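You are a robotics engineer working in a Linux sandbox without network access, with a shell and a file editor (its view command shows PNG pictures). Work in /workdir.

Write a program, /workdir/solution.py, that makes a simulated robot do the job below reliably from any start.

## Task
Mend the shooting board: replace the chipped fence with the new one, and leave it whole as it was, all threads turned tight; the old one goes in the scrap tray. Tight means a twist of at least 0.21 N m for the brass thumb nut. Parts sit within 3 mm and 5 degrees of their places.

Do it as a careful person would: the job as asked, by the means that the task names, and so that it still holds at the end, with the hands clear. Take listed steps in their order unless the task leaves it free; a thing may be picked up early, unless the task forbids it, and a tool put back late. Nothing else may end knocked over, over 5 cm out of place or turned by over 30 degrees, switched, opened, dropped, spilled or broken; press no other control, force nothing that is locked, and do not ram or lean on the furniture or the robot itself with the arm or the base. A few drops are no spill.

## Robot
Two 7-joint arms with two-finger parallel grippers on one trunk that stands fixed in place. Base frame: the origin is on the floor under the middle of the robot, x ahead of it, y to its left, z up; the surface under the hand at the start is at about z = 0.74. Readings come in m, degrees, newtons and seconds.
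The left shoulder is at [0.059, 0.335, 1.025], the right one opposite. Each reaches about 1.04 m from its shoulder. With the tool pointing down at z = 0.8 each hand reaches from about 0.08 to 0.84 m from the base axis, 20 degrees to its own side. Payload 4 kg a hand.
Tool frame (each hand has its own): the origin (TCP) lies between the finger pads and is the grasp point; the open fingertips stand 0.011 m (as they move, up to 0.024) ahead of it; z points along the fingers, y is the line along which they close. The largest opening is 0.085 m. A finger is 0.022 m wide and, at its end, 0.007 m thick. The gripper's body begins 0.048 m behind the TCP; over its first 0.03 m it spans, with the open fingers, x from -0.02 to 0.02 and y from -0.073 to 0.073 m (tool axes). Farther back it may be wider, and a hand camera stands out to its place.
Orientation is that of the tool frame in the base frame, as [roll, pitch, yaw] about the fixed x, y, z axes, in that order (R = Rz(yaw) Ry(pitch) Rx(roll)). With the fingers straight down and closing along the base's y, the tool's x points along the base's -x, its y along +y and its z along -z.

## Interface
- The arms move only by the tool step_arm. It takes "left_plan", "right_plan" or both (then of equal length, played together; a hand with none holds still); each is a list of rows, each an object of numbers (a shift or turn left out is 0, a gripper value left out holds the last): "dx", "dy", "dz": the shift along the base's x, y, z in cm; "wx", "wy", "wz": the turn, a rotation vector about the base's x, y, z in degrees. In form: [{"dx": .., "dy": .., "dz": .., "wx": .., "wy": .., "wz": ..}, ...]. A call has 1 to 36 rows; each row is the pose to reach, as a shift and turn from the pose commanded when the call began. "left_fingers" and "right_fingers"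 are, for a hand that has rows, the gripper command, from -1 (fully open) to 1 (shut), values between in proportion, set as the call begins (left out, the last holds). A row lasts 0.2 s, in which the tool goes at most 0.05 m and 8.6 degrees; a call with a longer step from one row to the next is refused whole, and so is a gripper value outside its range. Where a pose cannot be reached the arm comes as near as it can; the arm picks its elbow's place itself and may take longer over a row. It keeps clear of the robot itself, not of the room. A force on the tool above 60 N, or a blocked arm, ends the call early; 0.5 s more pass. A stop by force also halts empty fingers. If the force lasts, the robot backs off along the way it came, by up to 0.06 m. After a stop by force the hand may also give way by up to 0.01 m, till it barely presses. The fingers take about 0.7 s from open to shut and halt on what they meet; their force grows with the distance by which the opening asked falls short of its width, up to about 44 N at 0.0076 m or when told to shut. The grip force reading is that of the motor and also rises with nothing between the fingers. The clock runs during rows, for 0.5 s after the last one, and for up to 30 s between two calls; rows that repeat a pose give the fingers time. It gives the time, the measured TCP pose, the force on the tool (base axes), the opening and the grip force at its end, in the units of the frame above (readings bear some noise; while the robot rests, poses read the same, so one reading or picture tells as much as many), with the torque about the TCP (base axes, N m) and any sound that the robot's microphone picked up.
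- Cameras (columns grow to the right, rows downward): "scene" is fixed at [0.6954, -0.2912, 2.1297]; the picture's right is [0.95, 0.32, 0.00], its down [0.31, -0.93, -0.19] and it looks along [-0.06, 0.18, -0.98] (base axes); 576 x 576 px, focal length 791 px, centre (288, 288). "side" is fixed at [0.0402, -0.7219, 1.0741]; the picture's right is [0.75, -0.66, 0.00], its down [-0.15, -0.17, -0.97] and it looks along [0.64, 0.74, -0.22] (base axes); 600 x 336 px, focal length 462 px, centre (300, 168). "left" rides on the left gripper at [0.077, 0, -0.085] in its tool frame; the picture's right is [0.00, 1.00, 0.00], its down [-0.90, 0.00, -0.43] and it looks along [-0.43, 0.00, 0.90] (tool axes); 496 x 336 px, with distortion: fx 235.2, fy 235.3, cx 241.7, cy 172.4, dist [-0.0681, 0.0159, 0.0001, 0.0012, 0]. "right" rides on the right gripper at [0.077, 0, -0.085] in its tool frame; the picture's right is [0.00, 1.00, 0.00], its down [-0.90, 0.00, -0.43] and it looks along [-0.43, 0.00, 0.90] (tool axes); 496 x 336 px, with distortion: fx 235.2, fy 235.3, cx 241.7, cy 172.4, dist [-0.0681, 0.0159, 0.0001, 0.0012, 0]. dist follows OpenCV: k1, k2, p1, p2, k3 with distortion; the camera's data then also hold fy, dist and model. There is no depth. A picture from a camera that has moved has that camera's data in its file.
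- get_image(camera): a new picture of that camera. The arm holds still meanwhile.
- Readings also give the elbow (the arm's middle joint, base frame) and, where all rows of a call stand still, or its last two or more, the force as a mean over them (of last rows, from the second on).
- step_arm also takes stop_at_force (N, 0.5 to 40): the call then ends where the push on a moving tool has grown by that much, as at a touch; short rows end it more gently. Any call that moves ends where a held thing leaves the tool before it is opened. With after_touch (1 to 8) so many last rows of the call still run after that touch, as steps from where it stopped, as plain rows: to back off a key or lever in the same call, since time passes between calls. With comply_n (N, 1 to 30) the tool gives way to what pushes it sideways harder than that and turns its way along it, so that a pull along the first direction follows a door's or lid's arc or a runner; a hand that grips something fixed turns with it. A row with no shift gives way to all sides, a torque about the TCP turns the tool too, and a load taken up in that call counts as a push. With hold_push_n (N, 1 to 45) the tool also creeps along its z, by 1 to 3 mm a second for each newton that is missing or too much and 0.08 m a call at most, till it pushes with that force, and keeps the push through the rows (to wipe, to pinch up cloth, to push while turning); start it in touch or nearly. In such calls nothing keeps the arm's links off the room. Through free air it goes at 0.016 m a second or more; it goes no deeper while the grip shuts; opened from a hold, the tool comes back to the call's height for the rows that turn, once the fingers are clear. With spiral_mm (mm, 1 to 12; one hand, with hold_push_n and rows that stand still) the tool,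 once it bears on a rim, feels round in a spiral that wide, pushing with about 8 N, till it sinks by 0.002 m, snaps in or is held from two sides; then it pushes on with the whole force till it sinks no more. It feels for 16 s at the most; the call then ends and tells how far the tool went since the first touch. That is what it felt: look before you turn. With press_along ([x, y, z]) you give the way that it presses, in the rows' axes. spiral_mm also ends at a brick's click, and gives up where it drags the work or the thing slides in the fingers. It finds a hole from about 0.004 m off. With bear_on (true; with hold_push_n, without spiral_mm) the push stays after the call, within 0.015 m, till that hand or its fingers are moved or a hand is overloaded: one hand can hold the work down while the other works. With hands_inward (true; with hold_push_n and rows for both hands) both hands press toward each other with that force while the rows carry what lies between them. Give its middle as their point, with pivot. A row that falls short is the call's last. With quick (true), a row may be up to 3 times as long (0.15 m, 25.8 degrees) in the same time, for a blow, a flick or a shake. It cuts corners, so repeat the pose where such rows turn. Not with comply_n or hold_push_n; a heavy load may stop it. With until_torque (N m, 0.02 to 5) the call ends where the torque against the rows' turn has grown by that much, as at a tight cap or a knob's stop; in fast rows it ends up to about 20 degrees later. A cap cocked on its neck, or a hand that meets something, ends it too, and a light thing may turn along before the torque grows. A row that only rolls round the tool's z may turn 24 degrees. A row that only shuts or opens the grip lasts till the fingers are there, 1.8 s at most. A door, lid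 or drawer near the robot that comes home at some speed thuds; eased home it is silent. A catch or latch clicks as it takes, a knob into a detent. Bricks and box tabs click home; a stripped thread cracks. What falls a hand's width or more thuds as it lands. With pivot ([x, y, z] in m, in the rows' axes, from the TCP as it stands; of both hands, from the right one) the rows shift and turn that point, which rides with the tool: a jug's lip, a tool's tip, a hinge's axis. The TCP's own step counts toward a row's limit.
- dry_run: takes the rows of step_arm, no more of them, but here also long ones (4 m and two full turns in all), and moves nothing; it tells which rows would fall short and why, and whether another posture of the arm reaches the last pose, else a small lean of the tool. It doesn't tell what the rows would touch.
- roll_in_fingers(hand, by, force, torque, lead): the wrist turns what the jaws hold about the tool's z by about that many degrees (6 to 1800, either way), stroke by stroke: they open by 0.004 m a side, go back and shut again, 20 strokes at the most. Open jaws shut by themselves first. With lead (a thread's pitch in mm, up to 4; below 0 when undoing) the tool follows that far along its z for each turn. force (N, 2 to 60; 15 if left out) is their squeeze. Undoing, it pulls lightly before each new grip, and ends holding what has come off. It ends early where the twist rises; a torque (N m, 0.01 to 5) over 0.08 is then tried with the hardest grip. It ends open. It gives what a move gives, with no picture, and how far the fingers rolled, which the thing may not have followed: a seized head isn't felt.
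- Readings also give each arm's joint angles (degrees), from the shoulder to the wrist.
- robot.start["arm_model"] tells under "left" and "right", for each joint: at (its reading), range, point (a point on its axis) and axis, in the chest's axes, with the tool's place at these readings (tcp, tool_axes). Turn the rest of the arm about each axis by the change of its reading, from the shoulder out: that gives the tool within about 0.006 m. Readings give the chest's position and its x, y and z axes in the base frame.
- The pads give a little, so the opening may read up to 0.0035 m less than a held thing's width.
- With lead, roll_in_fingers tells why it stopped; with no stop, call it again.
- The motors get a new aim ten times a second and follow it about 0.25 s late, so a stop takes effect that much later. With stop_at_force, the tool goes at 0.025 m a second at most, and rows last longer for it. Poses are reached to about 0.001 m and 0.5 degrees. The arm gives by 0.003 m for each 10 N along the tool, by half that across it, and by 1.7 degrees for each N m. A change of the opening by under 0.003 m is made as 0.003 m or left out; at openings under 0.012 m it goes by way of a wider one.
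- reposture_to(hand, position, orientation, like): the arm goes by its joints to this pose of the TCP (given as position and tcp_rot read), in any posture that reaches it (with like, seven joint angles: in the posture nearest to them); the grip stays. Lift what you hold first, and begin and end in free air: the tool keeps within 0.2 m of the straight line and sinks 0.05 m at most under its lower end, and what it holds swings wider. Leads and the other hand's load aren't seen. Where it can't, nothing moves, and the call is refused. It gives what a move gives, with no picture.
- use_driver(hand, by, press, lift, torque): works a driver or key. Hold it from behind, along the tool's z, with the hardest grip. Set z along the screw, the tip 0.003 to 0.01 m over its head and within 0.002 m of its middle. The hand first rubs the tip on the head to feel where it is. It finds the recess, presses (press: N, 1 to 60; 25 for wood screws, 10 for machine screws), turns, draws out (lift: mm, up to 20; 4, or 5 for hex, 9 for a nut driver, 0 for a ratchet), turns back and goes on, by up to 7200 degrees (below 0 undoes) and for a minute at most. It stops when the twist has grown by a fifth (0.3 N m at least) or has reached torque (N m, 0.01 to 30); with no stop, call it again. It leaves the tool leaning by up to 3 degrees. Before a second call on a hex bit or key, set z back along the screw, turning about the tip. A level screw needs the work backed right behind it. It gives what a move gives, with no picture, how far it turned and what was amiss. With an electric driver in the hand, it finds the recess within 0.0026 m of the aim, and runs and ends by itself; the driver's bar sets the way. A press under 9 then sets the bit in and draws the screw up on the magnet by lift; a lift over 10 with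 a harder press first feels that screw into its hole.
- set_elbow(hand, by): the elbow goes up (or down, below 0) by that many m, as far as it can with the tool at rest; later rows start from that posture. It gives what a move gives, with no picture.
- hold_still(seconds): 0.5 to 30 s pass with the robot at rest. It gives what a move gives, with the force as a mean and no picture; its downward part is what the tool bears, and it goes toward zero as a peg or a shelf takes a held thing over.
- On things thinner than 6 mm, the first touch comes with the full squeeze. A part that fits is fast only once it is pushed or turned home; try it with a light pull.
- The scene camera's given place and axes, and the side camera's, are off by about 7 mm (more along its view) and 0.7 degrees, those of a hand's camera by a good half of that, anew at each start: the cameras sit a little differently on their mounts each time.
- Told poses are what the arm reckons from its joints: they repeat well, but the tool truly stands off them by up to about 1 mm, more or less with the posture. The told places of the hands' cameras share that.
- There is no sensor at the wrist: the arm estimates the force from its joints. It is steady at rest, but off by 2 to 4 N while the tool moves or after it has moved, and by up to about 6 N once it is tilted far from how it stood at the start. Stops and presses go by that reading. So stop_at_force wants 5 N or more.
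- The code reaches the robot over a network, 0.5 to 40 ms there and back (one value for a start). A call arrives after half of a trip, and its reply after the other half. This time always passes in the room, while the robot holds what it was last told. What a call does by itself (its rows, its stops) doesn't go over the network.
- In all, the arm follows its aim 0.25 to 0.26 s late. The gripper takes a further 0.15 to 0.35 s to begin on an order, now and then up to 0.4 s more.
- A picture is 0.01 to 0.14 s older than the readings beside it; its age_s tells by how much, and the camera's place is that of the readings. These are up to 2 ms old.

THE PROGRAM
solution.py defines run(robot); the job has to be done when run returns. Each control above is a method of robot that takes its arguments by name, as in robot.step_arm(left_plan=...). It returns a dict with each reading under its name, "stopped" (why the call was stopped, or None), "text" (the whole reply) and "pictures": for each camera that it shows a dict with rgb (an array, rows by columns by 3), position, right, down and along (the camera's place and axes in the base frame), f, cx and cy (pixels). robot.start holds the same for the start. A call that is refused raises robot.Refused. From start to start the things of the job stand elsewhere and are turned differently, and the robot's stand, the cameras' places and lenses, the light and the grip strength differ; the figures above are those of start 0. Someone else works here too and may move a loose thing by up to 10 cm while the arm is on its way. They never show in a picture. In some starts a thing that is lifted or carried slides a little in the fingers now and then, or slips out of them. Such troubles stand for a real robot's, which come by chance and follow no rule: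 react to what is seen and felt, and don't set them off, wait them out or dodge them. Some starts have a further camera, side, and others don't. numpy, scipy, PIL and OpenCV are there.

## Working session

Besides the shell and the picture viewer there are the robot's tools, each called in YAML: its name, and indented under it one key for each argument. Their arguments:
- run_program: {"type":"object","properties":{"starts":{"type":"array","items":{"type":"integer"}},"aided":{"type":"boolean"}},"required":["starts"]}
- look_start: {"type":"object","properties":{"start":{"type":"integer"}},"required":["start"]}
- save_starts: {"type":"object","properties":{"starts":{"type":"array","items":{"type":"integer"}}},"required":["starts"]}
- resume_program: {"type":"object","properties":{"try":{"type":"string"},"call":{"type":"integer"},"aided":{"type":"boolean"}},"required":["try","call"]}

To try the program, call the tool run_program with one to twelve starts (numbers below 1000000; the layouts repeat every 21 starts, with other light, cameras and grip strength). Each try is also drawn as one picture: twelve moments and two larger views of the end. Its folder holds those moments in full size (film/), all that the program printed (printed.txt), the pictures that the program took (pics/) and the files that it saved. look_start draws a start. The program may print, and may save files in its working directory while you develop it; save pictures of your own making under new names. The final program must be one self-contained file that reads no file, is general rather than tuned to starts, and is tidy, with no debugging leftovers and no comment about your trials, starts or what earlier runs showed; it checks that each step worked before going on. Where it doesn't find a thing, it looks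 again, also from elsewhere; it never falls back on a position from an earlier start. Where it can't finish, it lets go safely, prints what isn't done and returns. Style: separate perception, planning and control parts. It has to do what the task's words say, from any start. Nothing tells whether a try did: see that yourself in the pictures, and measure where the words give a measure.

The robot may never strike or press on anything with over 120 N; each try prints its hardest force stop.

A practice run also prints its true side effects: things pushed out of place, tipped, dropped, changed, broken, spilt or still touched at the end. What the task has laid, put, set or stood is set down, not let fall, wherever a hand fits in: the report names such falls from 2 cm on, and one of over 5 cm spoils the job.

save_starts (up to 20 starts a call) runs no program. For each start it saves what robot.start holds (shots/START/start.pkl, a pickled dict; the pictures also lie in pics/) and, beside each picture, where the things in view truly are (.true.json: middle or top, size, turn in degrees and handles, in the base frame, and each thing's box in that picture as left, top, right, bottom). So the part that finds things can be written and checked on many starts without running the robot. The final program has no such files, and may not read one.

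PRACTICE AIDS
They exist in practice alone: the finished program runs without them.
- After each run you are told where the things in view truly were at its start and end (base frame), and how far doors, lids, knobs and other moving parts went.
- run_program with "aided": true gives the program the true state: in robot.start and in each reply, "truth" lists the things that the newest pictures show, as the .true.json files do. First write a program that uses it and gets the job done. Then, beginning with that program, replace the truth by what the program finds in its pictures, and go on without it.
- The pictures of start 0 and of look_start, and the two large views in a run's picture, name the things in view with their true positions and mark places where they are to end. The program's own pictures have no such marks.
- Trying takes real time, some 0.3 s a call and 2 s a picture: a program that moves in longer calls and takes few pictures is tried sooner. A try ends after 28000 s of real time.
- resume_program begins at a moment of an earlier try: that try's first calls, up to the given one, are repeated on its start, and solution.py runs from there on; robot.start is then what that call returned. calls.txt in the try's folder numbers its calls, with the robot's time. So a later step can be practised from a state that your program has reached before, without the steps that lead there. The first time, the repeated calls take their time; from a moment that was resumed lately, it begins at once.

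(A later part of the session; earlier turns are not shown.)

```bash
cd /workdir && cat src/p2_perception.py
```

```text
# ======================================================================================================
# Perception
# ======================================================================================================

# Surfaces as log brightness, log red/green and log green/blue, each less that of the table top.
PALETTE = {
    "table": (0.0, 0.0, 0.0),
    "wood": (0.75, 0.165, 0.34),
    "white": (1.05, 0.02, 0.06),
    "pale": (1.05, 0.08, 0.20),
    "grey": (0.25, 0.07, 0.14),
    "brown": (0.0, 0.30, 0.25),
    "brass": (0.4, 0.23, 0.72),
    "red": (0.1, 0.85, 0.07),
}
GAMMA = 2.2
PALETTE_SPREAD = np.array([0.4, 0.05, 0.07])
WORK_AREA = ((0.15, 1.05), (-0.75, 0.6))
STUD_SPAN = 0.10
STUD_LINE = (0.03, -0.07)    # the middle between the studs, in the board's frame
STUD_TOP = 0.082
BOARD_TOP = 0.032
PITCH = 0.00125
COLLAR = 0.006               # height of the narrow collar under a thumb nut's head
NUT_TILTS = (0, 46, 90, 180)    # a nut rests upright, on collar and rim, on its rim or upside down


class Kind:
    """A kind of thing: its size and shape, and the turn after which it looks the same (0 if round).

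    falls are the attitudes, besides the upright one, in which it is looked for after a fall.
    """

    def __init__(self, name, size, slabs, period, falls=(), middle=None, spacing=0.004):
        self.name, self.period, self.falls = name, period, falls
        self.length, self.width, self.height = size
        self.middle = UP * (middle or self.height / 2)
        self.shape = Shape(slabs, spacing)

    def resting(self, x, y, z, attitude):
        """The pose in this attitude with its middle over (x, y) and its lowest point at z."""
        frame = pose((x, y, 0)) @ attitude @ pose(-self.middle)
        return raised(frame, z - self.lowest_z(frame))

    def lowest_z(self, frame):
        return transform(frame, self.shape.corners)[:, 2].min()


def drilled_block(name, size, colour):
    holes = [Slab(circle(0.0046, (x, 0), 16), 0, size[2]) for x in (-STUD_SPAN / 2, STUD_SPAN / 2)]
    falls = [spin("y", pitch) @ spin("x", roll) for pitch in (0, -12, 12, -25, 25) for roll in (0, 90, -35, 35)]
    return Kind(name, size, [Slab(oblong(*size[:2]), 0, size[2], colour)] + holes, 180, falls[1:], spacing=0.003)


def thumb_nut():
    slabs = [Slab(circle(0.0147), COLLAR, 0.017, "brass"), Slab(circle(0.009, corners=16), 0, COLLAR, "brass", 0.6),
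             Slab(circle(0.00435, corners=16), 0, 0.017)]
    falls = [spin("y", 180)] + [spin("z", yaw) @ spin("y", tilt)
                                for tilt in NUT_TILTS[1:3] for yaw in range(0, 360, 30)]
    return Kind("thumb nut", (0.0293, 0.0293, 0.017), slabs, 0, falls, middle=0.0115)


def shooting_board():
    runway = Slab(rectangle(-0.12, -0.06, -0.165, 0.165), 0, 0.02, "white", 0.1)
    deck = Slab(rectangle(-0.06, 0.12, -0.165, 0.165), 0, BOARD_TOP, "wood")
    studs = [Slab(circle(0.004, np.add(STUD_LINE, (x, 0)), 8), BOARD_TOP, STUD_TOP, "grey", 0)
             for x in (-STUD_SPAN / 2, STUD_SPAN / 2)]
    screws = [Slab(circle(0.004, (x, y), 10), BOARD_TOP, BOARD_TOP, weight=0.5)
              for x in (-0.04, 0.10) for y in (-0.145, 0.145)]
    return Kind("shooting board", (0.24, 0.33, BOARD_TOP), [runway, deck, *studs, *screws], 360)


def scrap_tray():
    walls = [oblong(0.23, 0.005) + (0, side * 0.0575) for side in (-1, 1)]
    walls += [oblong(0.005, 0.12) + (side * 0.1125, 0) for side in (-1, 1)]
    floor = Slab(oblong(0.23, 0.12), 0, 0.006, "red", 0.1)
    return Kind("scrap tray", (0.23, 0.12, 0.032), [floor] + [Slab(wall, 0, 0.032, "red") for wall in walls], 180)


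BOARD, TRAY, NUT = shooting_board(), scrap_tray(), thumb_nut()
OLD_FENCE = drilled_block("chipped fence", (0.178, 0.038, 0.024), "grey")
NEW_FENCE = drilled_block("new fence", (0.178, 0.038, 0.024), "pale")
BAR = drilled_block("clamping bar", (0.144, 0.026, 0.014), "brown")


def fingertip(opening):
    """How far the fingertips stand ahead of the TCP; they swing forward as they close."""
    return np.sqrt(0.0573 ** 2 - (opening / 2 - 0.0054) ** 2) - 0.0328


def finger_slabs(opening):
    """Generous boxes round both fingers, in the tool frame."""
    gap, tip = opening / 2, fingertip(opening)
    slabs = []
    for depth, inner, outer, back, front in ((0.011, gap, gap + 0.008, tip - 0.038, tip),
                                             (0.008, gap + 0.004, gap + 0.019, -0.06, tip - 0.014),
                                             (0.019, gap / 2 + 0.005, gap + 0.013, -0.08, tip - 0.042),
                                             (0.014, gap, gap + 0.036, -0.06, tip - 0.047),
                                             (0.014, gap, 0.075, -0.09, tip - 0.058)):
        slabs += [Slab(rectangle(-depth, depth, inner, outer), back, front),
                  Slab(rectangle(-depth, depth, -outer, -inner), back, front)]
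    return slabs


class View:
    """A picture and its camera. For a hand's camera, tool and opening tell where the fingers are."""

    def __init__(self, picture, mount=np.eye(4), tool=None, opening=None):
        self.rgb = picture["rgb"].astype(np.float32)
        self.told = pose(picture["position"])
        axes = np.column_stack([picture["right"], picture["down"], picture["along"]])
        self.told[:3, :3] = Rotation.from_matrix(axes).as_matrix()
        self.camera = self.told @ mount
        self.focal = np.array([picture["f"], picture.get("fy", picture["f"])])
        self.centre = np.array([picture["cx"], picture["cy"]]) - 0.5
        self.distortion = picture.get("dist", (0, 0, 0, 0, 0))
        self.tool, self.opening = tool, opening
        red, green, blue = np.moveaxis((self.rgb / 255) ** GAMMA, 2, 0)    # blur moves no edge in linear light
        self.opponent = np.dstack([(red + green + blue) / 3, red - green, (red + green) / 2 - blue])
        self._misfits = None

    def project(self, points):
        local = transform(inverse(self.camera), points)
        depth = np.maximum(local[:, 2], 1e-3)
        x, y = np.clip(local[:, 0] / depth, -2, 2), np.clip(local[:, 1] / depth, -2, 2)
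        k1, k2, p1, p2, k3 = self.distortion
        r2 = x * x + y * y
        radial = 1 + r2 * (k1 + r2 * (k2 + r2 * k3))
        return np.column_stack([x * radial + 2 * p1 * x * y + p2 * (r2 + 2 * x * x),
                                y * radial + 2 * p2 * x * y + p1 * (r2 + 2 * y * y)]) * self.focal + self.centre

    def sees(self, points, others=(), border=4):
        """Which points lie in the picture, hidden neither by the fingers nor by others, (kind, pose) pairs."""
        pixels, eye = self.project(points), place_of(self.camera)
        seen = np.all((pixels > border) & (pixels < np.array(self.rgb.shape[1::-1]) - 1 - border), axis=1)
        if self.tool is not None and seen.any():
            to_tool = inverse(self.tool)
            local = transform(to_tool, points[seen])
            seen[seen] = ~np.any([slab.blocks(transform(to_tool, eye), local, 0.001)
                                  for slab in finger_slabs(self.opening)], axis=0)
        for kind, frame in others:
            seen &= ~kind.shape.blocks(frame, eye, points, 0.0015)
        return seen

    def colour_mask(self, colour):
        """The pixels that may show this surface of the palette."""
        if self._misfits is None:
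            smooth = cv2.GaussianBlur(self.rgb, (0, 0), 1.0) + 4
            tones = np.log(np.dstack([smooth.mean(axis=2), smooth[..., 0] / smooth[..., 1],
                                      smooth[..., 1] / smooth[..., 2]]))
            dim = tones[(tones[..., 0] > np.log(35)) & (tones[..., 0] < np.log(110))]
            if len(dim):
                warmth = dim[:, 1] + dim[:, 2]
                tones -= np.median(dim[warmth < np.percentile(warmth, 15) + 0.1], axis=0)
            misfits = np.array([(((tones - tone) / PALETTE_SPREAD) ** 2).sum(axis=2) for tone in PALETTE.values()])
            self._misfits = dict(zip(PALETTE, misfits - misfits.min(axis=0)))
        return self._misfits[colour] < 1.0

    def colour_at(self, points, colour, others=()):
        """For each point 1 if it has the colour, -1 if it has another, 0 if it cannot be seen."""
        seen = self.sees(points, others, border=1)
        column, row = np.rint(self.project(points[seen])).astype(int).T
        votes = np.zeros(len(points), np.float32)
        votes[seen] = 2.0 * self.colour_mask(colour)[row, column] - 1
        return votes

    def edge_offsets(self, pixels, normals, darkening, reach):
        """Distance along each normal to the likeliest edge within reach pixels; NaN where there is none.

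        Where darkening is set, only edges count that get darker along the normal.
        """
        steps = np.arange(-reach - 2, reach + 2.01, 0.5)
        tangents = normals[:, ::-1] * (1, -1)
        profiles = 0
        for aside in (-1, 0, 1):
            grid = ((pixels + aside * tangents)[:, None] + steps[:, None] * normals[:, None]).astype(np.float32)
            profiles = profiles + cv2.remap(self.opponent, grid[..., 0], grid[..., 1], cv2.INTER_CUBIC,
                                            borderMode=cv2.BORDER_REPLICATE) / 3
        slope = (profiles[:, 3:-1] + profiles[:, 4:] - profiles[:, 1:-3] - profiles[:, :-4]) / 3
        to_grey_levels = 255 / GAMMA * np.maximum(profiles[..., 0].mean(axis=1), 0.005) ** (1 / GAMMA - 1)
        strength = np.linalg.norm(slope, axis=2) * to_grey_levels[:, None]
        strength[darkening[:, None] & (slope[..., 0] > 0)] = 0
        before, here, after = strength[:, :-2], strength[:, 1:-1], strength[:, 2:]
        steps = steps[3:-3]
        merit = np.where((here > before) & (here >= after) & (here > 3.0),
                         np.sqrt(here) * np.exp(-(steps / reach) ** 2), 0)
        rows, best = np.arange(len(pixels)), merit.argmax(axis=1)
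        before, here, after = before[rows, best], here[rows, best], after[rows, best]
        offsets = steps[best] + 0.25 * (after - before) / np.maximum(2 * here - before - after, 1e-6)
        return np.where(merit[rows, best] > 0, offsets, np.nan)


class Fit:
    """A fitted pose, with the shares of its outline that lies on edges, of its lit faces that have the
    thing's colour and of its surroundings that have it too."""

    def __init__(self, frame, support=0.0, colour=0.0, spill=0.0):
        self.frame, self.support, self.colour, self.spill = frame, support, colour, spill
        self.good = support > 0.6 and colour > 0.5
        self.merit = support + 0.5 * (colour - spill)


class Outline:
    """The edge points of a thing that a camera sees, with their pixels, image normals and weights.

    At creases, a shaded face lies beyond the edge along the normal.
    """

    def __init__(self, view, kind, frame, others):
        shape, eye = kind.shape, place_of(view.camera)
        facing = np.einsum("nfk,nk->nf", shape.faces, transform(inverse(frame), eye) - shape.points) > 0
        keep = facing.any(axis=1) & ~(shape.rounded & facing.all(axis=1)) & (shape.weights > 0)
        points = transform(frame, shape.points[keep])
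        keep[keep] = view.sees(points, others) & ~shape.blocks(frame, eye, points, -0.0003)
        facing, sharp, spans = facing[keep], shape.sharp[keep], shape.spans[keep] @ frame[:3, :3].T
        self.points = transform(frame, shape.points[keep])
        self.pixels = view.project(self.points)
        tangents = view.project(self.points + 1e-4 * shape.tangents[keep] @ frame[:3, :3].T) - self.pixels
        normals = tangents[:, ::-1] * (-1, 1) / np.maximum(np.linalg.norm(tangents, axis=1), 1e-9)[:, None]
        breadths = np.column_stack([((view.project(self.points + spans[:, face]) - self.pixels) * normals).sum(axis=1)
                                    for face in (0, 1)])
        upness = shape.faces[keep] @ frame[2, :3]
        lit = facing & (upness > 0.4)
        blurred = sharp & (facing & (np.abs(breadths) > 0.4) & (np.abs(breadths) < 3)).any(axis=1)
        self.weights = shape.weights[keep] * np.where(lit.any(axis=1), 1, 0.3) * np.where(blurred, 0.1, 1)
        self.creases = facing.all(axis=1) & (np.ptp(upness, axis=1) > 0.6) & (np.abs(breadths) >= 3).all(axis=1)
        shaded = breadths[np.arange(len(breadths)), upness.argmin(axis=1)]
        self.normals = normals * np.where(shaded < 0, -1, 1)[:, None]
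        self.lengthwise = np.abs(shape.tangents[keep, 0]) > 0.7
        self._kind, self._frame, self._keep, self._lit = kind, frame, keep, lit & sharp[:, None]

    def colour_shares(self, view, others):
        """The shares of the lit faces and of the background next to them that have the thing's colours."""
        shape, frame, eye = self._kind.shape, self._frame, place_of(view.camera)
        rows, faces = np.nonzero(self._lit)
        index = np.flatnonzero(self._keep)[rows]
        inside = transform(frame, shape.points[index] + 0.15 * shape.spans[index, faces])
        beside = transform(frame, shape.points[index] + 0.004 * shape.faces[index, 1 - faces])
        free = ~shape.blocks(frame, eye, eye + 2 * (beside - eye), 0.002)
        shares = []
        for spots, colours in ((inside, shape.colours[index]), (beside[free], shape.colours[index][free])):
            votes = np.concatenate([[]] + [view.colour_at(spots[colours == colour], colour, others)
                                           for colour in set(colours)])
            shares.append((votes > 0).sum() / max((votes != 0).sum(), 4))
        return shares


def fit_pose(view, kind, guess, spread, others=(), reaches=(10, 7, 5, 3, 2, 2)):
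    """Move a thing from guess until its outline lies on the picture's edges.

    spread is how far the guess may be off: along and about the thing's own x, y and z.
    """
    axes = np.kron(np.eye(2), guess[:3, :3].T)
    prior = axes.T @ np.diag(1 / np.square(spread)) @ axes
    frame = guess
    for reach in reaches:
        outline = Outline(view, kind, frame, others)
        points, weights = outline.points, outline.weights
        if len(points) < 12:
            return Fit(frame)
        offsets = view.edge_offsets(outline.pixels, outline.normals, outline.creases, reach)
        found, offsets = np.isfinite(offsets), np.nan_to_num(offsets)
        pull = np.column_stack([((view.project(points + 1e-5 * axis) - outline.pixels) * outline.normals).sum(axis=1)
                                for axis in np.eye(3)]) / 1e-5
        jacobian = np.hstack([pull, np.radians(np.cross(points - place_of(frame), pull))])
        step, strayed = np.zeros(6), difference(frame, guess)
        for scale in (reach / 2, reach / 4, reach / 6):
            trust = found * weights / (1 + ((offsets - jacobian @ step) / scale) ** 2) ** 2 / (reach / 3) ** 2
            step = np.linalg.solve(jacobian.T @ (trust[:, None] * jacobian) + prior,
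                                   jacobian.T @ (trust * offsets) - prior @ strayed)
        frame = displaced(frame, step)
    on_edge = found & (np.abs(offsets - jacobian @ step) < 0.9)
    groups = (outline.lengthwise, ~outline.lengthwise) if kind.period else (weights > 0,)
    support = min(weights[on_edge & group].sum() / max(weights[group].sum(), 6.0) for group in groups)
    return Fit(frame, support, *outline.colour_shares(view, others))


def best_fit(fits):
    return max(fits, key=lambda fit: fit.merit, default=Fit(None))


def likely_places(view, kind, top, others, count=3):
    """Positions and yaws, best first, where the colours at this height match a thing seen from above."""
    cell = 0.004 if kind.width > 0.1 else 0.002
    xs, ys = np.arange(*WORK_AREA[0], cell), np.arange(*WORK_AREA[1], cell)
    grid = np.stack(np.meshgrid(xs, ys, [top], indexing="ij"), axis=-1).reshape(-1, 3)
    slabs = [slab for slab in kind.shape.solids if slab.weight > 0]
    votes = {colour: view.colour_at(grid, colour, others).reshape(len(xs), len(ys))
             for colour in {slab.colour for slab in slabs}}
    half = int(np.hypot(kind.length, kind.width) / 2 / cell) + 6
    best, best_yaw = np.full((len(xs), len(ys)), -np.inf), np.zeros((len(xs), len(ys)))
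    for yaw in np.arange(0, max(kind.period, 1), 5.0):
        score = 0
        for colour, vote in votes.items():
            inside = np.zeros((2 * half + 1, 2 * half + 1), np.uint8)
            for slab in slabs:
                corners = slab.polygon @ spin("z", yaw)[:2, :2].T / cell + half
                if slab.colour == colour:
                    cv2.fillConvexPoly(inside, np.rint(corners[:, ::-1] * 16).astype(np.int32), 1, shift=4)
            around = cv2.dilate(inside, np.ones((9, 9), np.uint8)) - inside
            kernel = (inside / inside.sum() - 0.5 * around / around.sum()).astype(np.float32)
            score = score + cv2.filter2D(vote, -1, kernel, borderType=cv2.BORDER_CONSTANT) / len(votes)
        best_yaw[score > best] = yaw
        best = np.maximum(best, score)
    places = []
    while len(places) < count and best.max() > max(0.1, 0.6 * places[0][2] if places else 0):
        i, j = np.unravel_index(best.argmax(), best.shape)
        places.append((np.array([xs[i], ys[j], top]), best_yaw[i, j], best.max()))
        best[np.hypot(*np.meshgrid(xs - xs[i], ys - ys[j], indexing="ij")) < max(kind.width, kind.length / 2)] = 0
    return [place[:2] for place in places]


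def settled(kind, frame):
    """The fitted pose, put exactly into an attitude of rest if it is near one."""
    if kind is NUT:
        tilt = min(NUT_TILTS + (tilt_of(frame),), key=lambda rest: abs(rest - tilt_of(frame)) - 14 * (rest in NUT_TILTS))
        return turned_about(frame, kind.middle, spin("z", bearing(frame[:, 2])) @ spin("y", tilt))
    yaw, pitch, roll = Rotation.from_matrix(frame[:3, :3]).as_euler("ZYX", degrees=True)
    if abs(pitch) < 2 and abs(wrap(roll, 90)) < 8 or not kind.falls:
        pitch, roll = 0, roll - wrap(roll, 90)
    return turned_about(frame, kind.middle, spin("z", yaw) @ spin("y", pitch) @ spin("x", wrap(roll + 1, 180) - 1))


def grounded(kind, frame, eye, terrain):
    """The fitted pose, slid along the line of sight onto what bears the thing if that is near."""
    rise = terrain.rise_for(transform(frame, kind.shape.points), -0.002)
    sight = transform(frame, kind.middle) - eye
    return displaced(frame, sight * rise / sight[2]) if abs(rise) < 0.004 else frame


def discover(view, kind, others):
    """Search a picture for a thing, wherever and however it may lie. Returns the best fit."""
    eye, terrain = place_of(view.camera), Terrain(others)
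    turn = 15 if kind is NUT else 6 if kind.falls else 1
    spread = (0.008, 0.008, 0.008, turn, turn, max(turn, 4))
    spots = []
    for point, yaw in likely_places(view, kind, TABLE_Z + kind.height + 0.015 * bool(kind.falls), others):
        for height in (0, BOARD_TOP, 0.056, STUD_TOP)[:4 if kind.falls else 1]:
            x, y, _ = eye + (point - eye) * (TABLE_Z + height + kind.height - eye[2]) / (point[2] - eye[2])
            if terrain.heights([(x, y)], kind.length / 2)[0] > TABLE_Z + height - 0.015:
                spots.append((x, y, TABLE_Z + height, yaw))
    best = Fit(None)
    for attitudes in ([np.eye(4)], kind.falls):
        if best.support < 0.9 or best.colour < 0.8:
            guesses = [kind.resting(x, y, z, spin("z", yaw) @ attitude)
                       for x, y, z, yaw in spots for attitude in attitudes]
            best = best_fit([best] + [fit_pose(view, kind, guess, spread, others) for guess in guesses])
    return best


def calibrate_mount(views, frames):
    """How a hand's camera really sits, from the board's fitted pose in views from several sides.

    Returns the correction to the camera's told pose, the board's pose and the largest misfit left.
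    """
    sightings = [(view.told, inverse(view.camera) @ frame) for view, frame in zip(views, frames)]
    noise = np.repeat([0.0005, 0.15], 3)

    def unpack(values):
        return displaced(np.eye(4), values[:6]), level(values[6], values[7], TABLE_Z, values[8])

    def misfits(values):
        mount, board = unpack(values)
        middle = pose((*STUD_LINE, BOARD_TOP))
        errors = [difference(told @ mount @ seen @ middle, board @ middle) / noise for told, seen in sightings]
        return np.concatenate(errors + [values[:6] / np.repeat([0.005, 0.5], 3)])

    start = np.concatenate([np.zeros(6), place_of(frames[0])[:2], [yaw_of(frames[0])]])
    result = least_squares(misfits, start, x_scale=[0.001] * 3 + [0.1] * 3 + [0.001, 0.001, 0.1], loss="soft_l1",
                           f_scale=2)
    return *unpack(result.x), np.abs(result.fun[:-6]).max()
```

```bash
cd /workdir && cat src/p3_planning.py src/p4_control.py
```

```text
# ======================================================================================================
# Planning
# ======================================================================================================
# A hand's heading is the direction of its camera side. It is kept near the direction away from the
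# shoulder, where the last joint has room both ways. Leaning tips the fingers toward the heading, which
# brings the wrist back within reach. A grip is the tool's pose in the frame of what it holds.

CLEAR_Z = TABLE_Z + 0.107    # nothing on the board stands higher
GRIP_DEPTH = 0.016           # from the TCP to the middle of what the pads touch
LEANS = (0, 8, 15, 25, -20, 40, 55, 68)


def tool_pose(point, heading, lean=0.0):
    """The tool pointing down with its grip at point."""
    return level(*point, heading) @ spin("y", -lean) @ spin("x", 180) @ pose((0, 0, -GRIP_DEPTH))


def heading_of(tool):
    return bearing(tool[:, 1]) + 90


def tool_round(point, heading, lean, width, sink=0.009):
    """The tool pose with the pads on both sides of a point and their lowest corner sink below it."""
    reach = (fingertip(width) - GRIP_DEPTH) * np.cos(np.radians(lean)) + 0.011 * np.sin(np.radians(abs(lean)))
    return tool_pose(point + UP * (reach - sink), heading, lean)


@functools.lru_cache(maxsize=None)
def _hand_points(millimetres):
    body = [Slab(oblong(0.04, 0.146), -0.078, -0.048), Slab(oblong(0.08, 0.1), -0.14, -0.078),
            Slab(oblong(0.1, 0.1), -0.3, -0.14), Slab(rectangle(0.04, 0.1, -0.045, 0.045), -0.11, -0.07)]
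    grids = []
    for slabs, spacing in ((finger_slabs(millimetres / 1000), 0.008), (body[:1], 0.01), (body[1:], 0.025)):
        for slab in slabs:
            ticks = [np.linspace(low, high, int(np.ceil((high - low) / spacing)) + 1)
                     for low, high in zip(slab.corners.min(axis=0), slab.corners.max(axis=0))]
            grids.append(np.stack(np.meshgrid(*ticks), axis=-1).reshape(-1, 3))
    return np.vstack(grids)


def hand_points(*openings):
    """Points that fill the fingers at these openings, the gripper's body and its camera, in the tool frame."""
    return np.vstack([_hand_points(round(opening * 1000)) for opening in openings])


class Arm:
    """What one arm can reach."""

    def __init__(self, start, name):
        model = start["arm_model"][name]
        chest = pose(start["chest position"])
        chest[:3, :3] = np.array(start["chest axes"]).T
        self.shoulder, elbow, wrist = transform(chest, model["point"])[[1, 3, 5]]
        self.span = np.linalg.norm(elbow - self.shoulder) + np.linalg.norm(wrist - elbow) - 0.02
        self.wrist_to_tcp = np.linalg.norm(transform(chest, model["tcp"]) - wrist)
        self.roll_sign = -np.sign(np.dot(model["axis"][6], model["tool_axes"][2]))

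    def reaches(self, tool):
        wrist = transform(tool, (0, 0, -self.wrist_to_tcp))
        return wrist[0] > 0.15 and 0.3 < np.linalg.norm(wrist - self.shoulder) <= self.span

    def can_work(self, tool):
        """Whether the arm can come down to this pose with room to spare in its last joint."""
        return abs(self.twist(tool)) < 155 and self.reaches(tool) and self.reaches(raised(tool, 0.06))

    def azimuth(self, frame):
        return bearing(place_of(frame) - self.shoulder)

    def twist(self, tool):
        """How far the hand is turned from the direction away from the shoulder."""
        return wrap(heading_of(tool) - self.azimuth(tool))

    def handiest(self, kind, frame, grip):
        """Of the poses in which a thing looks the same as at frame, the one that twists the wrist least."""
        twist = self.twist(frame @ grip)
        period = kind.period or (0 if abs(frame[2, 2]) > 0.99 else 360)
        turn = spin("z", (wrap(twist, period) if period else 0.0) - twist)
        return turned_about(frame, kind.middle, turn @ pose(-place_of(frame)) @ frame)

    def viewpoint(self, kind, frame, distance):
        """A tool pose that points at a thing from this distance, or from as near as the arm gets."""
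        azimuth = self.azimuth(frame)
        along = azimuth + wrap(yaw_of(frame) - azimuth, 180) if kind.period else azimuth
        stances = [(along, lean, 0) for lean in (0, 8, 15, 25)] + [(azimuth, lean, 0) for lean in (15, 25, 40)]
        stances += [(azimuth, 55, farther) for farther in (0, 0.05, 0.1, 0.2)]
        tools = (tool_pose(transform(frame, kind.middle), heading, lean) @ pose((0, 0, -distance - farther))
                 for heading, lean, farther in stances)
        return next((tool for tool in tools if self.reaches(tool)), None)

    def strokes_for(self, frame):
        """The lean and grip for turning a nut at this pose, and how far the hand can swing either way."""
        for lean in (0, 15, 25):
            grip = tool_round(NUT.middle, 0, lean, NUT.width)
            middle = self.handiest(NUT, frame, grip)
            swings = [swing for swing in range(45, 121, 5)
                      if self.reaches(raised(middle, 0.01) @ spin("z", swing) @ grip)]
            if swings and self.reaches(raised(middle, 0.04) @ grip):
                return lean, grip, max(swings)
        return None


def has_room(arm, tool, width, terrain, margin=0.002):
    """Whether a hand that holds something this wide can be at this pose and let go there."""
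    return arm.can_work(tool) and terrain.rise_for(transform(tool, hand_points(width + 0.01)), margin) < 0.002


def tool_to_place(arm, kind, frame, grip, width, terrain):
    """A tool pose that sets a held thing down at this pose or at one that looks the same; None if there is none."""
    tools = (place @ grip for place in (arm.handiest(kind, frame, grip), frame))
    return next((tool for tool in tools if has_room(arm, tool, width, terrain)), None)


class Grasp:
    """A way to take a thing: the tool's pose and lean, the opening before and after, and the grip it gives."""

    def __init__(self, tool, lean, opening, width, frame):
        self.tool, self.lean, self.opening, self.width = tool, lean, opening, width
        self.grip = inverse(frame) @ tool


def sides_to_grip(arm, kind, frame):
    """Headings with which the fingers close on a thing's sides, each with its pose and width once squeezed."""
    if kind is NUT and abs(frame[2, 2]) > 0.99:
        tilt = spin("y", 0 if frame[2, 2] > 0 else 180)
        return [(heading, turned_about(frame, kind.middle, spin("z", heading) @ tilt), kind.width)
                for heading in arm.azimuth(frame) + np.arange(-120, 121, 30)]
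    heading, width = bearing(frame[:, 2]), kind.width
    if kind is not NUT:
        heading, pitch, roll = Rotation.from_matrix(frame[:3, :3]).as_euler("ZYX", degrees=True)
        roll = round(roll / 90) * 90
        frame = turned_about(frame, kind.middle, spin("z", heading) @ spin("y", pitch) @ spin("x", roll))
        width = kind.height if roll % 180 else kind.width
    return [(heading, frame, width), (heading + 180, frame, width)]


def grasps(arm, kind, frame, terrain):
    """The ways in which a thing can be taken where it lies, handiest first."""
    options = itertools.product(sides_to_grip(arm, kind, frame),
                                (0, 0.02, -0.02, 0.045, -0.045)[:1 if kind is NUT else 5],
                                LEANS if kind is NUT else LEANS[:-1],
                                ((0.009, 0.018, 0), (0.009, 0.008, 2), (0.001, 0.012, 3)))

    def awkwardness(option):
        (heading, _, _), shift, lean, (_, _, cramp) = option
        return abs(wrap(heading - arm.azimuth(frame))) / 70 + abs(shift) / 0.015 + abs(lean) / 20 + cramp

    for (heading, squeezed, width), shift, lean, (sink, slack, _) in sorted(options, key=awkwardness):
        tool = tool_round(transform(squeezed, kind.middle + (shift, 0, 0)), heading, lean, width, sink)
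        if arm.can_work(tool):
            opening = np.ptp(transform(frame, kind.shape.corners) @ tool[:3, 1]) + slack
            rise = max(0.0, terrain.rise_for(transform(tool, hand_points(opening, width)), 0.0015) + 0.0025)
            if rise <= sink:
                yield Grasp(raised(tool, rise), lean, opening, width, squeezed)


def better_attitudes(kind, frame):
    """Attitudes in which to set a thing down, best first, so that it is no worse off than at frame.

    A nut comes upright by quarter turns. A block on its side is leant over until it falls flat.
    """
    if kind is NUT:
        return [spin("y", tilt) for tilt in (0, 90, 180) if tilt < tilt_of(frame) + 50]
    return [spin("x", roll) for roll in (0, 50, -50)]


def free_spots(kind, terrain, board, wish):
    """Level poses on the deck or on the table before it, nearest to a point first, with room around them."""
    offsets = np.mgrid[-30:31, -40:41].reshape(2, -1).T * 0.015
    footing = np.column_stack([oblong(max(0.8 * kind.length, 0.05), 0.05), np.zeros(4)])
    for x, y in wish[:2] + offsets[np.argsort(np.linalg.norm(offsets, axis=1))]:
        z = terrain.heights([(x, y)])[0]
        spot = level(x, y, z, yaw_of(board))
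        if 0.29 < x - kind.length / 2 and x + kind.length / 2 < board[0, 3] + 0.13 and abs(y) < 0.55 \
                and min(z - TABLE_Z, abs(z - TABLE_Z - BOARD_TOP)) < 0.003 \
                and terrain.heights(transform(spot, footing)).min() > z - 0.002 \
                and terrain.rise_for(transform(spot, kind.shape.points), 0.02) < 0.002:
            yield spot


def turning_spots(arm, terrain, spots):
    """Those spots, each with a heading, at which the hand can lean far enough to give a nut a quarter turn."""
    for spot in spots:
        for twist in (60, 90, 30, -60):
            station = level(*place_of(spot), arm.azimuth(spot) + twist)
            if all(has_room(arm, station @ tool_round(UP * 0.014, 0, lean, NUT.width), 0.045, terrain, 0.02)
                   for lean in (-20, 70, 25)):
                yield station
                break


def drag_for(arm, kind, frame, terrain):
    """A tool pose with the shut fingers on a thing's top, and a shift that takes it to where it can be gripped."""
    top = np.append(transform(frame, kind.middle)[:2], transform(frame, kind.shape.corners)[:, 2].max())
    headings = [heading for heading, _, _ in sides_to_grip(arm, kind, frame)] + [arm.azimuth(frame)]
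    tools = (tool_round(top, heading, lean, 0, 0) for lean in (0, 15, 25, 40, 55) for heading in headings)
    tool = next((tool for tool in tools if has_room(arm, tool, -0.01, terrain, 0.001)), None)
    for distance, angle in itertools.product((0.04, 0.08), range(0, 360, 30)) if tool is not None else ():
        shift = spin("z", arm.azimuth(frame) + 180 + angle)[:3, 0] * distance
        way = [displaced(frame, shift * share) for share in (0.2, 0.6, 1)]
        if all(abs(terrain.rise_for(transform(place, kind.shape.points), -0.002)) < 0.004 for place in way) \
                and all(any(grasps(arm, kind, place, terrain)) for place in way[1:]):
            return tool, shift
    return None


def straight_path(start, goal, step=0.04, turn_step=8.0, swing=None):
    """Tool poses along a line; swing is the change of heading where the short way round is not meant."""
    if swing is None:
        swing = wrap(heading_of(goal) - heading_of(start))
    rest = difference(displaced(goal, [0, 0, 0, 0, 0, -swing]), start)
    rows = int(np.ceil(max(np.linalg.norm(rest[:3]) / step,
                           (abs(swing) + np.linalg.norm(rest[3:])) / turn_step, 1)))
    return [displaced(displaced(start, rest * share), [0, 0, 0, 0, 0, swing * share])
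            for share in np.arange(1, rows + 1) / rows]


def arched_path(stations, needs, sag):
    """Tool poses that follow stations, rising in steps to the heights that these need and sinking after them.

    With sag they go no higher than needed; without, no lower than the stations either.
    """
    needs = np.minimum(np.maximum.accumulate(needs), np.maximum.accumulate(needs[::-1])[::-1])
    path = [stations[0]]
    for before, after, need in zip(stations, stations[1:], np.maximum(needs[:-1], needs[1:])):
        corner, end = (raised(tool, need - tool[2, 3]) if sag or need > tool[2, 3] else tool
                       for tool in (before, after))
        if abs(corner[2, 3] - path[-1][2, 3]) > 0.005:
            path += straight_path(path[-1], corner, 0.02)
        path.append(end)
    return path[1:]


def screw_path(start, centre, angle, rise=0.0, turn_step=8.0):
    """Tool poses that turn by angle about the upright through centre, rising evenly."""
    rows = max(1, int(np.ceil(abs(angle) / turn_step)))
    return [level(centre[0], centre[1], rise * share, angle * share) @ pose((-centre[0], -centre[1], 0)) @ start
            for share in np.arange(1, rows + 1) / rows]


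def wiggle_path(start, radius, twist, rows=24):
    """Small widening circles and twists at one height, to find a hole by feel."""
    path = []
    for row in range(1, rows + 1):
        size, phase = min(1.0, row / (0.6 * rows)), 2 * np.pi * row
        path.append(displaced(start, size * np.array([radius * np.cos(phase / 6.5), radius * np.sin(phase / 6.5),
                                                      0, 0, 0, twist * np.sin(phase / 10)])))
    return path + [start, start]


# ======================================================================================================
# Control
# ======================================================================================================

class Trouble(Exception):
    """A step did not work; a fresh attempt may."""


class Hand:
    """One arm with its gripper and camera. frame is the measured tool pose, aim the commanded one.

    surroundings(thing) gives the terrain without that thing.
    """

    ROW_KEYS = ("dx", "dy", "dz", "wx", "wy", "wz")
    FULL_OPENING = 0.085

    def __init__(self, robot, name, surroundings):
        self.robot, self.name, self.surroundings = robot, name, surroundings
        self.arm = Arm(robot.start, name)
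        self._read(robot.start)
        self.aim = self.frame
        self.mount, self.calibrated = np.eye(4), False
        self.load, self.width = None, 0.0

    def _read(self, reply):
        def reading(key):
            return reply[f"{self.name}_{key}"]

        self.frame = pose(reading("position"), Rotation.from_euler("xyz", reading("tcp_rot"), degrees=True))
        self.opening, self.roll = reading("opening"), reading("joint angles")[6]
        self.force, self.torque = np.array(reading("force")), np.array(reading("ft_torque"))

    def look(self):
        picture = self.robot.get_image(camera=self.name)["pictures"][self.name]
        return View(picture, self.mount, self.frame, self.opening)

    def holds(self):
        return -0.004 < self.opening - self.width < 0.003

    def lag(self):
        """How far the tool stays above where it was sent."""
        return self.frame[2, 3] - self.aim[2, 3]

    def follow(self, path, opening=None, **options):
        """Run along a path of tool poses. Returns False if the robot ended the move early."""
        if opening is not None:
            options[f"{self.name}_fingers"] = float(np.clip(1 - 2 * opening / self.FULL_OPENING, -1, 1))
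        finished = True
        while path and finished:
            part, path = path[:36], path[36:]
            rows = [dict(zip(self.ROW_KEYS, map(float, difference(frame, self.aim) * np.repeat([100, 1], 3))))
                    for frame in part]
            reply = self.robot.step_arm(**{f"{self.name}_plan": rows}, **options)
            self._read(reply)
            finished = not reply["stopped"]
            self.aim = part[-1] if finished else self._stop_on([self.aim] + part)
        if self.load is not None and not self.holds():
            dropped, self.load = self.load, None
            dropped.lose()
            raise Trouble(f"the {dropped.kind.name} left the fingers")
        return finished

    def _stop_on(self, path):
        """After a stop the commanded pose lies on the path, as far along as the tool got."""
        def distance(frame):
            return np.linalg.norm(difference(frame, self.frame) * np.repeat([1, 0.001], 3))

        end = min(range(len(path)), key=lambda index: distance(path[index]))
        nearby = [displaced(path[end], difference(neighbour, path[end]) * share)
                  for neighbour in path[max(end - 1, 0):end + 2] for share in np.linspace(0, 1, 21)]
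        nearest = min(nearby, key=distance)
        return nearest if distance(nearest) < 0.003 else self.frame

    def move(self, goal, step=0.04, **options):
        return self.follow(straight_path(self.aim, goal, step) + [goal], **options)

    def set_fingers(self, opening):
        self.follow([self.aim], opening)

    def back_off(self, distance):
        self.move(self.aim @ pose((0, 0, -distance)), step=0.015)

    def _clearing(self, opening=None):
        """A function that tells how far a tool pose must rise for the hand and its load to pass over things."""
        terrain, points = self.surroundings(self.load), hand_points(self.opening, opening or self.opening)
        margin = 0.02
        if self.load is not None:
            points, margin = np.vstack([points, transform(self.load.local, self.load.kind.shape.points)]), 0.014
        return lambda tool: terrain.rise_for(transform(tool, points), margin) + margin

    def above(self, tool, opening=None):
        """The tool pose, raised if need be so that the hand and its load are clear of everything."""
        return raised(tool, max(0.0, self._clearing(opening)(tool)))

    def travel(self, goal, opening=None):
        """Go as near above goal as is clear, over everything between, turning the way the last joint allows.

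        A load is carried low, so that it cannot fall far; the empty hand goes high on all but short ways.
        """
        by_joint = self.arm.azimuth(self.aim) + self.arm.roll_sign * self.roll
        heading = by_joint + wrap(heading_of(self.aim) - by_joint)
        swing = self.arm.azimuth(goal) + self.arm.twist(goal) - heading
        rise_for, goal, loaded = self._clearing(opening), self.above(goal, opening), self.load is not None
        stations = [self.aim] + straight_path(self.aim, goal, 0.02 if loaded else 0.04, swing=swing)
        needs = np.array([tool[2, 3] + rise_for(tool) for tool in stations])
        if not loaded and np.linalg.norm(difference(goal, self.aim)[:2]) > 0.05:
            needs = np.maximum(needs, CLEAR_Z + fingertip(0))
        path = arched_path(stations, needs, sag=loaded)
        if not self.follow(path + straight_path(path[-1], goal, 0.02), opening):
            raise Trouble(f"the {self.name} hand was stopped on its way")
        if np.linalg.norm(difference(self.frame, goal)[:3]) > 0.008:
            self.aim = self.frame
            raise Trouble(f"the {self.name} hand did not get to where it was sent")

    def grip(self, width):
        """Close the fingers; tells whether something this wide is between them."""
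        self.width = width
        self.set_fingers(0.0)
        return self.holds()

    def release(self):
        """Open the fingers a little; what they held then lies where it is."""
        if self.load is not None:
            self.load.put_at(self.load.frame)
            self.load = None
        self.set_fingers(self.width + 0.011)

    def ease_down(self, depth):
        """Go down in small steps so that nothing is pressed hard. Returns False if the way is blocked."""
        floor = self.aim[2, 3] - depth
        while self.aim[2, 3] > floor + 1e-6:
            self.follow([raised(self.aim, -min(0.0015, self.aim[2, 3] - floor))])
            if self.lag() > 0.0017:
                return False
        return True

    def wiggle(self, radius, twist):
        """Feel round while pressing lightly; tells whether the load sank."""
        height = self.frame[2, 3]
        self.follow(wiggle_path(raised(self.aim, self.lag() - 0.0027), radius, twist))
        return self.frame[2, 3] < height - 0.001

    def comes_up(self):
        """Pull gently; tells whether the load follows. If it does not, the pull is taken off again."""
        start, height = self.aim, self.frame[2, 3]
        self.move(raised(start, 0.004 + self.lag()), step=0.002)
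        if self.frame[2, 3] - height > 0.002:
            return True
        self.move(start)
        return False
```

```bash
cd /workdir && sed -n 1,330p src/p5_job.py
```

```text
# ======================================================================================================
# The job
# ======================================================================================================

THREAD_TURN = 2160.0    # from a tight nut to one that lies loose on its stud's tip
TIGHT_TWIST = 0.30      # N m, as read; well above the 0.21 asked for
ATTEMPTS = 8


class Thing:
    """A thing and where it is believed to be: on the table, or carried by the board or by a hand."""

    def __init__(self, kind, seat=None):
        self.kind, self.seat = kind, seat
        self.carrier, self.local, self.lost, self.fitted = None, None, True, False

    @property
    def frame(self):
        return self.local if self.carrier is None else self.carrier.frame @ self.local

    def put_at(self, frame, carrier=None):
        self.carrier, self.lost, self.fitted = carrier, False, False
        self.local = frame if carrier is None else inverse(carrier.frame) @ frame

    def lose(self):
        self.put_at(self.frame)
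        self.lost = True


class Bench:
    """The things of the job, and the looking that keeps track of them."""

    LOOKOUTS = ((0.52, -0.05), (0.50, -0.33), (0.33, -0.10), (0.48, 0.20), (0.33, -0.38), (0.60, -0.20), (0.33, 0.20))

    def __init__(self, robot):
        self.robot = robot
        x, y = STUD_LINE
        bar_z = BOARD_TOP + OLD_FENCE.height
        self.board, self.tray = Thing(BOARD), Thing(TRAY)
        self.old, self.new = Thing(OLD_FENCE, pose((x, y, BOARD_TOP))), Thing(NEW_FENCE, pose((x, y, BOARD_TOP)))
        self.bar = Thing(BAR, pose((x, y, bar_z)))
        self.nuts = [Thing(NUT, pose((x + side * STUD_SPAN / 2, y, bar_z + BAR.height))) for side in (-1, 1)]
        self.things = [self.board, self.tray, self.old, self.new, self.bar, *self.nuts]
        for part in (self.old, self.bar, *self.nuts):
            self.seat(part)

    def seat(self, part, height=0.0):
        part.carrier, part.local, part.lost, part.fitted = self.board, raised(part.seat, height), False, True

    def lay(self, thing, frame):
        """Note that a thing lies at this pose; on the board, it goes along with that."""
        if thing.seat is None:
            thing.put_at(level(*frame[:2, 3], TABLE_Z, yaw_of(frame)))
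        else:
            x, y, _ = transform(inverse(self.board.frame), place_of(frame))
            thing.put_at(frame, self.board if abs(x) < BOARD.length / 2 and abs(y) < BOARD.width / 2 else None)

    def others(self, thing):
        """Everything else whose place is known, as (kind, pose) pairs."""
        return [(other.kind, other.frame) for other in self.things if other is not thing and not other.lost
                and not (other.carrier is self.board and self.board.lost)]

    def terrain(self, without=None):
        return Terrain(self.others(without))

    def is_in_the_way(self, part):
        """Whether a part lies where the fence, or the fingers that hold it, must go."""
        x, y, _ = transform(inverse(self.board.frame @ self.new.seat) @ part.frame, part.kind.shape.points).T
        return ((np.abs(x) < NEW_FENCE.length / 2 + 0.01) & (np.abs(y) < 0.036)).any()

    def see_board(self, view):
        """Bring the board's pose up to date; tells whether it is where it was."""
        self.lay(self.board, self.board.frame)
        fit = fit_pose(view, BOARD, self.board.frame, (0.004, 0.004, 0.001, 0.25, 0.25, 2), self.others(self.board))
        if fit.good:
            self.board.put_at(fit.frame)
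        return fit.good

    def see_lying(self, view, thing):
        """Bring the pose of a loose thing up to date; tells whether it is in the picture."""
        kind, others = thing.kind, self.others(thing)
        fit = fit_pose(view, kind, thing.frame, (0.004, 0.004, 0.003, 0.5, 0.5, 2), others)
        if fit.support < 0.85 or fit.colour < 0.7:
            fit = best_fit([fit, discover(view, kind, others)])
        if fit.good:
            self.lay(thing, grounded(kind, settled(kind, fit.frame), place_of(view.camera), Terrain(others)))
        return fit.good

    def see_load(self, view, hand):
        """Measure how the held thing lies in the fingers, where it may have slid or tipped; tells whether it could."""
        part = hand.load
        fit = fit_pose(view, part.kind, part.frame, (0.002, 0.002, 0.0007, 0.4, 0.7, 1), reaches=(6, 4, 3, 2, 2))
        if fit.support < 0.85:
            guesses = [part.frame @ pose((x, 0, z)) @ spin("y", pitch)
                       for x in (0, -0.008, 0.008) for z in (0, -0.005) for pitch in (0, -10, 10, -25, 25)]
            slid = best_fit(fit_pose(view, part.kind, guess, (0.006, 0.002, 0.004, 0.5, 6, 1)) for guess in guesses)
            fit = slid if slid.support > fit.support + 0.08 else fit
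        if fit.good:
            part.put_at(fit.frame, hand)
        return fit.good

    def search(self, hand, thing, not_at=()):
        """Look for a thing from above the table, from one place after another."""
        thing.lost = True
        for view in self._overviews(hand, thing):
            fit = discover(view, thing.kind, self.others(thing))
            if fit.support > 0.68 and fit.colour > 0.65 and fit.spill < 0.5 \
                    and all(np.linalg.norm(fit.frame[:2, 3] - frame[:2, 3]) > 0.03 for frame in not_at):
                self.lay(thing, settled(thing.kind, fit.frame))
                return
        raise Trouble(f"the {thing.kind.name} is nowhere to be seen")

    def _overviews(self, hand, thing):
        tools = [tool_pose((x, y, TABLE_Z + 0.33), 0, 25) for x, y in self.LOOKOUTS]
        if thing.local is not None:
            x, y = thing.frame[:2, 3]
            tools.sort(key=lambda tool: np.hypot(tool[0, 3] + 0.08 - x, tool[1, 3] - y))
            if thing.seat is not None:
                tools.insert(0, hand.arm.viewpoint(NUT, level(x, y, TABLE_Z + 0.04), 0.16))
        for tool in tools:
            if tool is not None and hand.arm.reaches(tool):
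                hand.travel(tool, None if hand.load else hand.FULL_OPENING)
                yield hand.look()
        yield View(self.robot.get_image(camera="scene")["pictures"]["scene"])


class Handler:
    """What one hand does with the things on the bench."""

    def __init__(self, robot, name, bench):
        self.bench, self.hand = bench, Hand(robot, name, bench.terrain)
        self.arm, self.side = self.hand.arm, np.sign(self.hand.arm.shoulder[1])
        self.snags, self.bad_spots = [], []

    # ---- Looking ------------------------------------------------------------------------------------

    def park(self):
        self.hand.travel(tool_pose((0.42, self.side * 0.45, TABLE_Z + 0.28), 0), Hand.FULL_OPENING)

    def calibrate(self):
        """Find how the hand's camera sits by looking at the board from three sides."""
        hand, bench, board, views = self.hand, self.bench, self.bench.board, []
        if board.lost:
            bench.search(hand, board)
        hand.mount = np.eye(4)
        for swing in (-100, 0, 100):
            eye = board.frame @ pose((-0.02, self.side * 0.04, 0))
            tool = level(*eye[:2, 3], TABLE_Z, self.arm.azimuth(eye) + swing) @ tool_pose((-0.075, 0, 0.135), 0)
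            while not self.arm.reaches(tool):
                tool = displaced(tool, 0.01 * (self.arm.shoulder - place_of(tool)) * (1, 1, 0))
            hand.travel(tool)
            views.append(hand.look())
        for offset in (0.007, 0.003):
            guesses = [displaced(board.frame, (x * offset, y * offset, 0)) for x in (-1, 0, 1) for y in (-1, 0, 1)]
            fits = [best_fit(fit_pose(view, BOARD, guess, (0.008, 0.008, 0.005, 0.8, 0.8, 3), bench.others(board))
                             for guess in guesses) for view in views]
            mount, frame, misfit = calibrate_mount(views, [fit.frame for fit in fits])
            board.put_at(frame)
            for view in views:
                view.camera = view.told @ mount
        if misfit > 4 or not all(fit.good for fit in fits):
            board.lose()
            raise Trouble("the views of the board do not agree")
        hand.mount, hand.calibrated = mount, True

    def find(self, thing):
        """Bring the open hand close over a thing, looking until it is seen where it was expected."""
        hand, bench, not_at = self.hand, self.bench, []
        for _ in range(6):
            if bench.board.lost:
                bench.search(hand, bench.board)
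            searched = thing.lost
            if searched:
                bench.search(hand, thing, not_at)
            expected = thing.frame
            viewpoint = self.arm.viewpoint(thing.kind, expected, max(0.055, thing.kind.width))
            if viewpoint is None:
                raise Trouble(f"the {thing.kind.name} is out of reach")
            hand.travel(viewpoint, min(thing.kind.width + 0.026, Hand.FULL_OPENING))
            view = hand.look()
            if thing.fitted:
                bench.board.lost = not bench.see_board(view)
                if not bench.board.lost:
                    return
            elif not bench.see_lying(view, thing):
                not_at += [expected] * searched
                thing.lose()
            elif np.linalg.norm(transform(thing.frame, thing.kind.middle)
                                - transform(expected, thing.kind.middle)) < 0.02:
                return
        raise Trouble(f"the {thing.kind.name} does not stay in one place")

    # ---- Taking and putting down --------------------------------------------------------------------

    def grasps(self, part):
        """The ways to take a part, less those in which the fingers have met something."""
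        return (grasp for grasp in grasps(self.arm, part.kind, part.frame, self.bench.terrain(part))
                if not any(np.abs(difference(grasp.tool, snag) / np.repeat([0.01, 15], 3)).max() < 1
                           for snag in self.snags))

    def reach_down(self, tool, opening):
        """Come down on a tool pose from above, feeling for anything in the way."""
        hand = self.hand
        hand.travel(tool, opening)
        if not hand.move(tool, step=0.005, stop_at_force=10) and hand.frame[2, 3] > tool[2, 3] + 0.002:
            self.snags.append(tool)
            hand.move(raised(hand.aim, 0.03))
            raise Trouble("the fingers met something on their way down")

    def take(self, part, grasp):
        hand = self.hand
        self.reach_down(grasp.tool, grasp.opening)
        if not hand.grip(grasp.width):
            hand.set_fingers(grasp.opening)
            hand.back_off(0.03)
            raise Trouble(f"the fingers did not close on the {part.kind.name}")
        local = inverse(hand.frame) @ grasp.tool @ inverse(grasp.grip)
        local[1, 3] -= transform(local, part.kind.middle)[1]
        part.put_at(hand.frame @ local, hand)
        hand.load, self.snags = part, []
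        hand.aim = displaced(hand.aim, difference(hand.frame, hand.aim)[:3] * (1, 1, 0))
        self.lift()

    def lift(self):
        """Raise the load straight up until it is seen to be clear of everything near it."""
        hand = self.hand
        part, start = hand.load, hand.aim
        for _ in range(3):
            if not hand.move(hand.above(hand.aim), step=0.005, stop_at_force=12):
                hand.move(start, step=0.005, stop_at_force=15)
                hand.release()
                hand.back_off(0.03)
                raise Trouble(f"the {part.kind.name} sticks")
            self.bench.see_load(hand.look(), hand)
            if hand.above(hand.aim)[2, 3] < hand.aim[2, 3] + 0.005:
                return

    def pick(self, part, goal, suits=lambda grasp: True):
        """Take a part in a suitable grasp with which it can be put at goal, first setting it right if need be."""
        for _ in range(6):
            self.find(part)
            terrain = self.bench.terrain(part)
            for grasp in self.grasps(part) if tilt_of(part.frame) < 12 else ():
                if abs(grasp.grip[0, 3]) < 0.035 and suits(grasp) \
                        and tool_to_place(self.arm, part.kind, goal, grasp.grip, grasp.width, terrain) is not None:
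                    self.take(part, grasp)
                    return
            self.set_right(part)
        raise Trouble(f"the {part.kind.name} cannot be taken")

    def spots_for(self, part, wish):
        bench = self.bench
        reserved = [(NEW_FENCE, bench.board.frame @ bench.new.seat)] + self.bad_spots
        return free_spots(part.kind, Terrain(bench.others(part) + reserved), bench.board.frame, wish)

    def placement(self, part, grips, spots):
        """The best attitude and spot for a part with one of these (grip, width) pairs: their index and the tool pose."""
        terrain = self.bench.terrain(part)
        for attitude, spot in itertools.product(better_attitudes(part.kind, part.frame), spots):
            frame = part.kind.resting(*place_of(spot), spin("z", yaw_of(spot)) @ attitude)
            for index, (grip, width) in enumerate(grips):
                tool = tool_to_place(self.arm, part.kind, frame, grip, width, terrain)
                if tool is not None:
                    return index, tool
        return None, None

    def set_right(self, part):
        """Bring a part that lies badly one step nearer to lying the right way up, in the open and within reach."""
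        terrain, options = self.bench.terrain(part), list(self.grasps(part))
        if part.kind is NUT:
            spots = turning_spots(self.arm, terrain, self.spots_for(part, place_of(part.frame)))
        else:
            spots = self.spots_for(part, transform(self.bench.board.frame, (-0.24, self.side * 0.1, 0)))
        index, tool = self.placement(part, [(grasp.grip, grasp.width) for grasp in options],
                                     itertools.islice(spots, 4))
        if tool is None:
            self.drag(part)
        else:
            self.take(part, options[index])
            self.set_down(tool @ inverse(options[index].grip))

    def drag(self, part):
        """Draw a part with the fingertips on its top to where there is room to grip it."""
        hand, plan = self.hand, drag_for(self.arm, part.kind, part.frame, self.bench.terrain(part))
        self.snags = []
        if plan is None:
            raise Trouble(f"there is no getting at the {part.kind.name}")
        tool, shift = plan
        hand.set_fingers(0.0)
        hand.travel(tool)
        hand.move(raised(tool, -0.005), step=0.002, stop_at_force=5)
        hand.move(raised(hand.aim, hand.lag() - 0.002))
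        hand.move(displaced(hand.aim, shift), step=0.004)
        hand.move(raised(hand.aim, 0.03))
        self.bench.lay(part, displaced(part.frame, shift))

    def tool_for(self, frame):
        """The tool pose that puts the load at this pose, or at one that looks the same."""
        hand = self.hand
        kind, grip = hand.load.kind, inverse(hand.load.local)
        tool = tool_to_place(self.arm, kind, frame, grip, hand.width, self.bench.terrain(hand.load))
        return self.arm.handiest(kind, frame, grip) @ grip if tool is None else tool

    def set_down(self, frame):
        """Carry the load to this pose, lower it until it touches, let go and come away."""
        hand, part = self.hand, self.hand.load
        goal = self.tool_for(frame)
        hand.travel(goal)
        touched = not hand.move(raised(goal, -0.008), step=0.003, stop_at_force=6)
        if not touched or hand.frame[2, 3] > goal[2, 3] + 0.009:
            self.bad_spots.append((part.kind, frame))
            hand.move(raised(hand.aim, 0.02), step=0.01)
            raise Trouble(f"the {part.kind.name} did not come to rest where it should")
        placed = goal @ part.local
        hand.release()
        self.bench.lay(part, placed)
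        hand.back_off(0.055)
        if not self.bench.see_lying(hand.look(), part):
            part.lose()

    def lay_aside(self, wish):
        """Set the load down on the free spot nearest to a point."""
        hand, part = self.hand, self.hand.load
        _, tool = self.placement(part, [(inverse(part.local), hand.width)],
                                 itertools.islice(self.spots_for(part, wish), 150))
        if tool is None:
            raise Trouble(f"there is no room for the {part.kind.name}")
        self.set_down(tool @ part.local)
```

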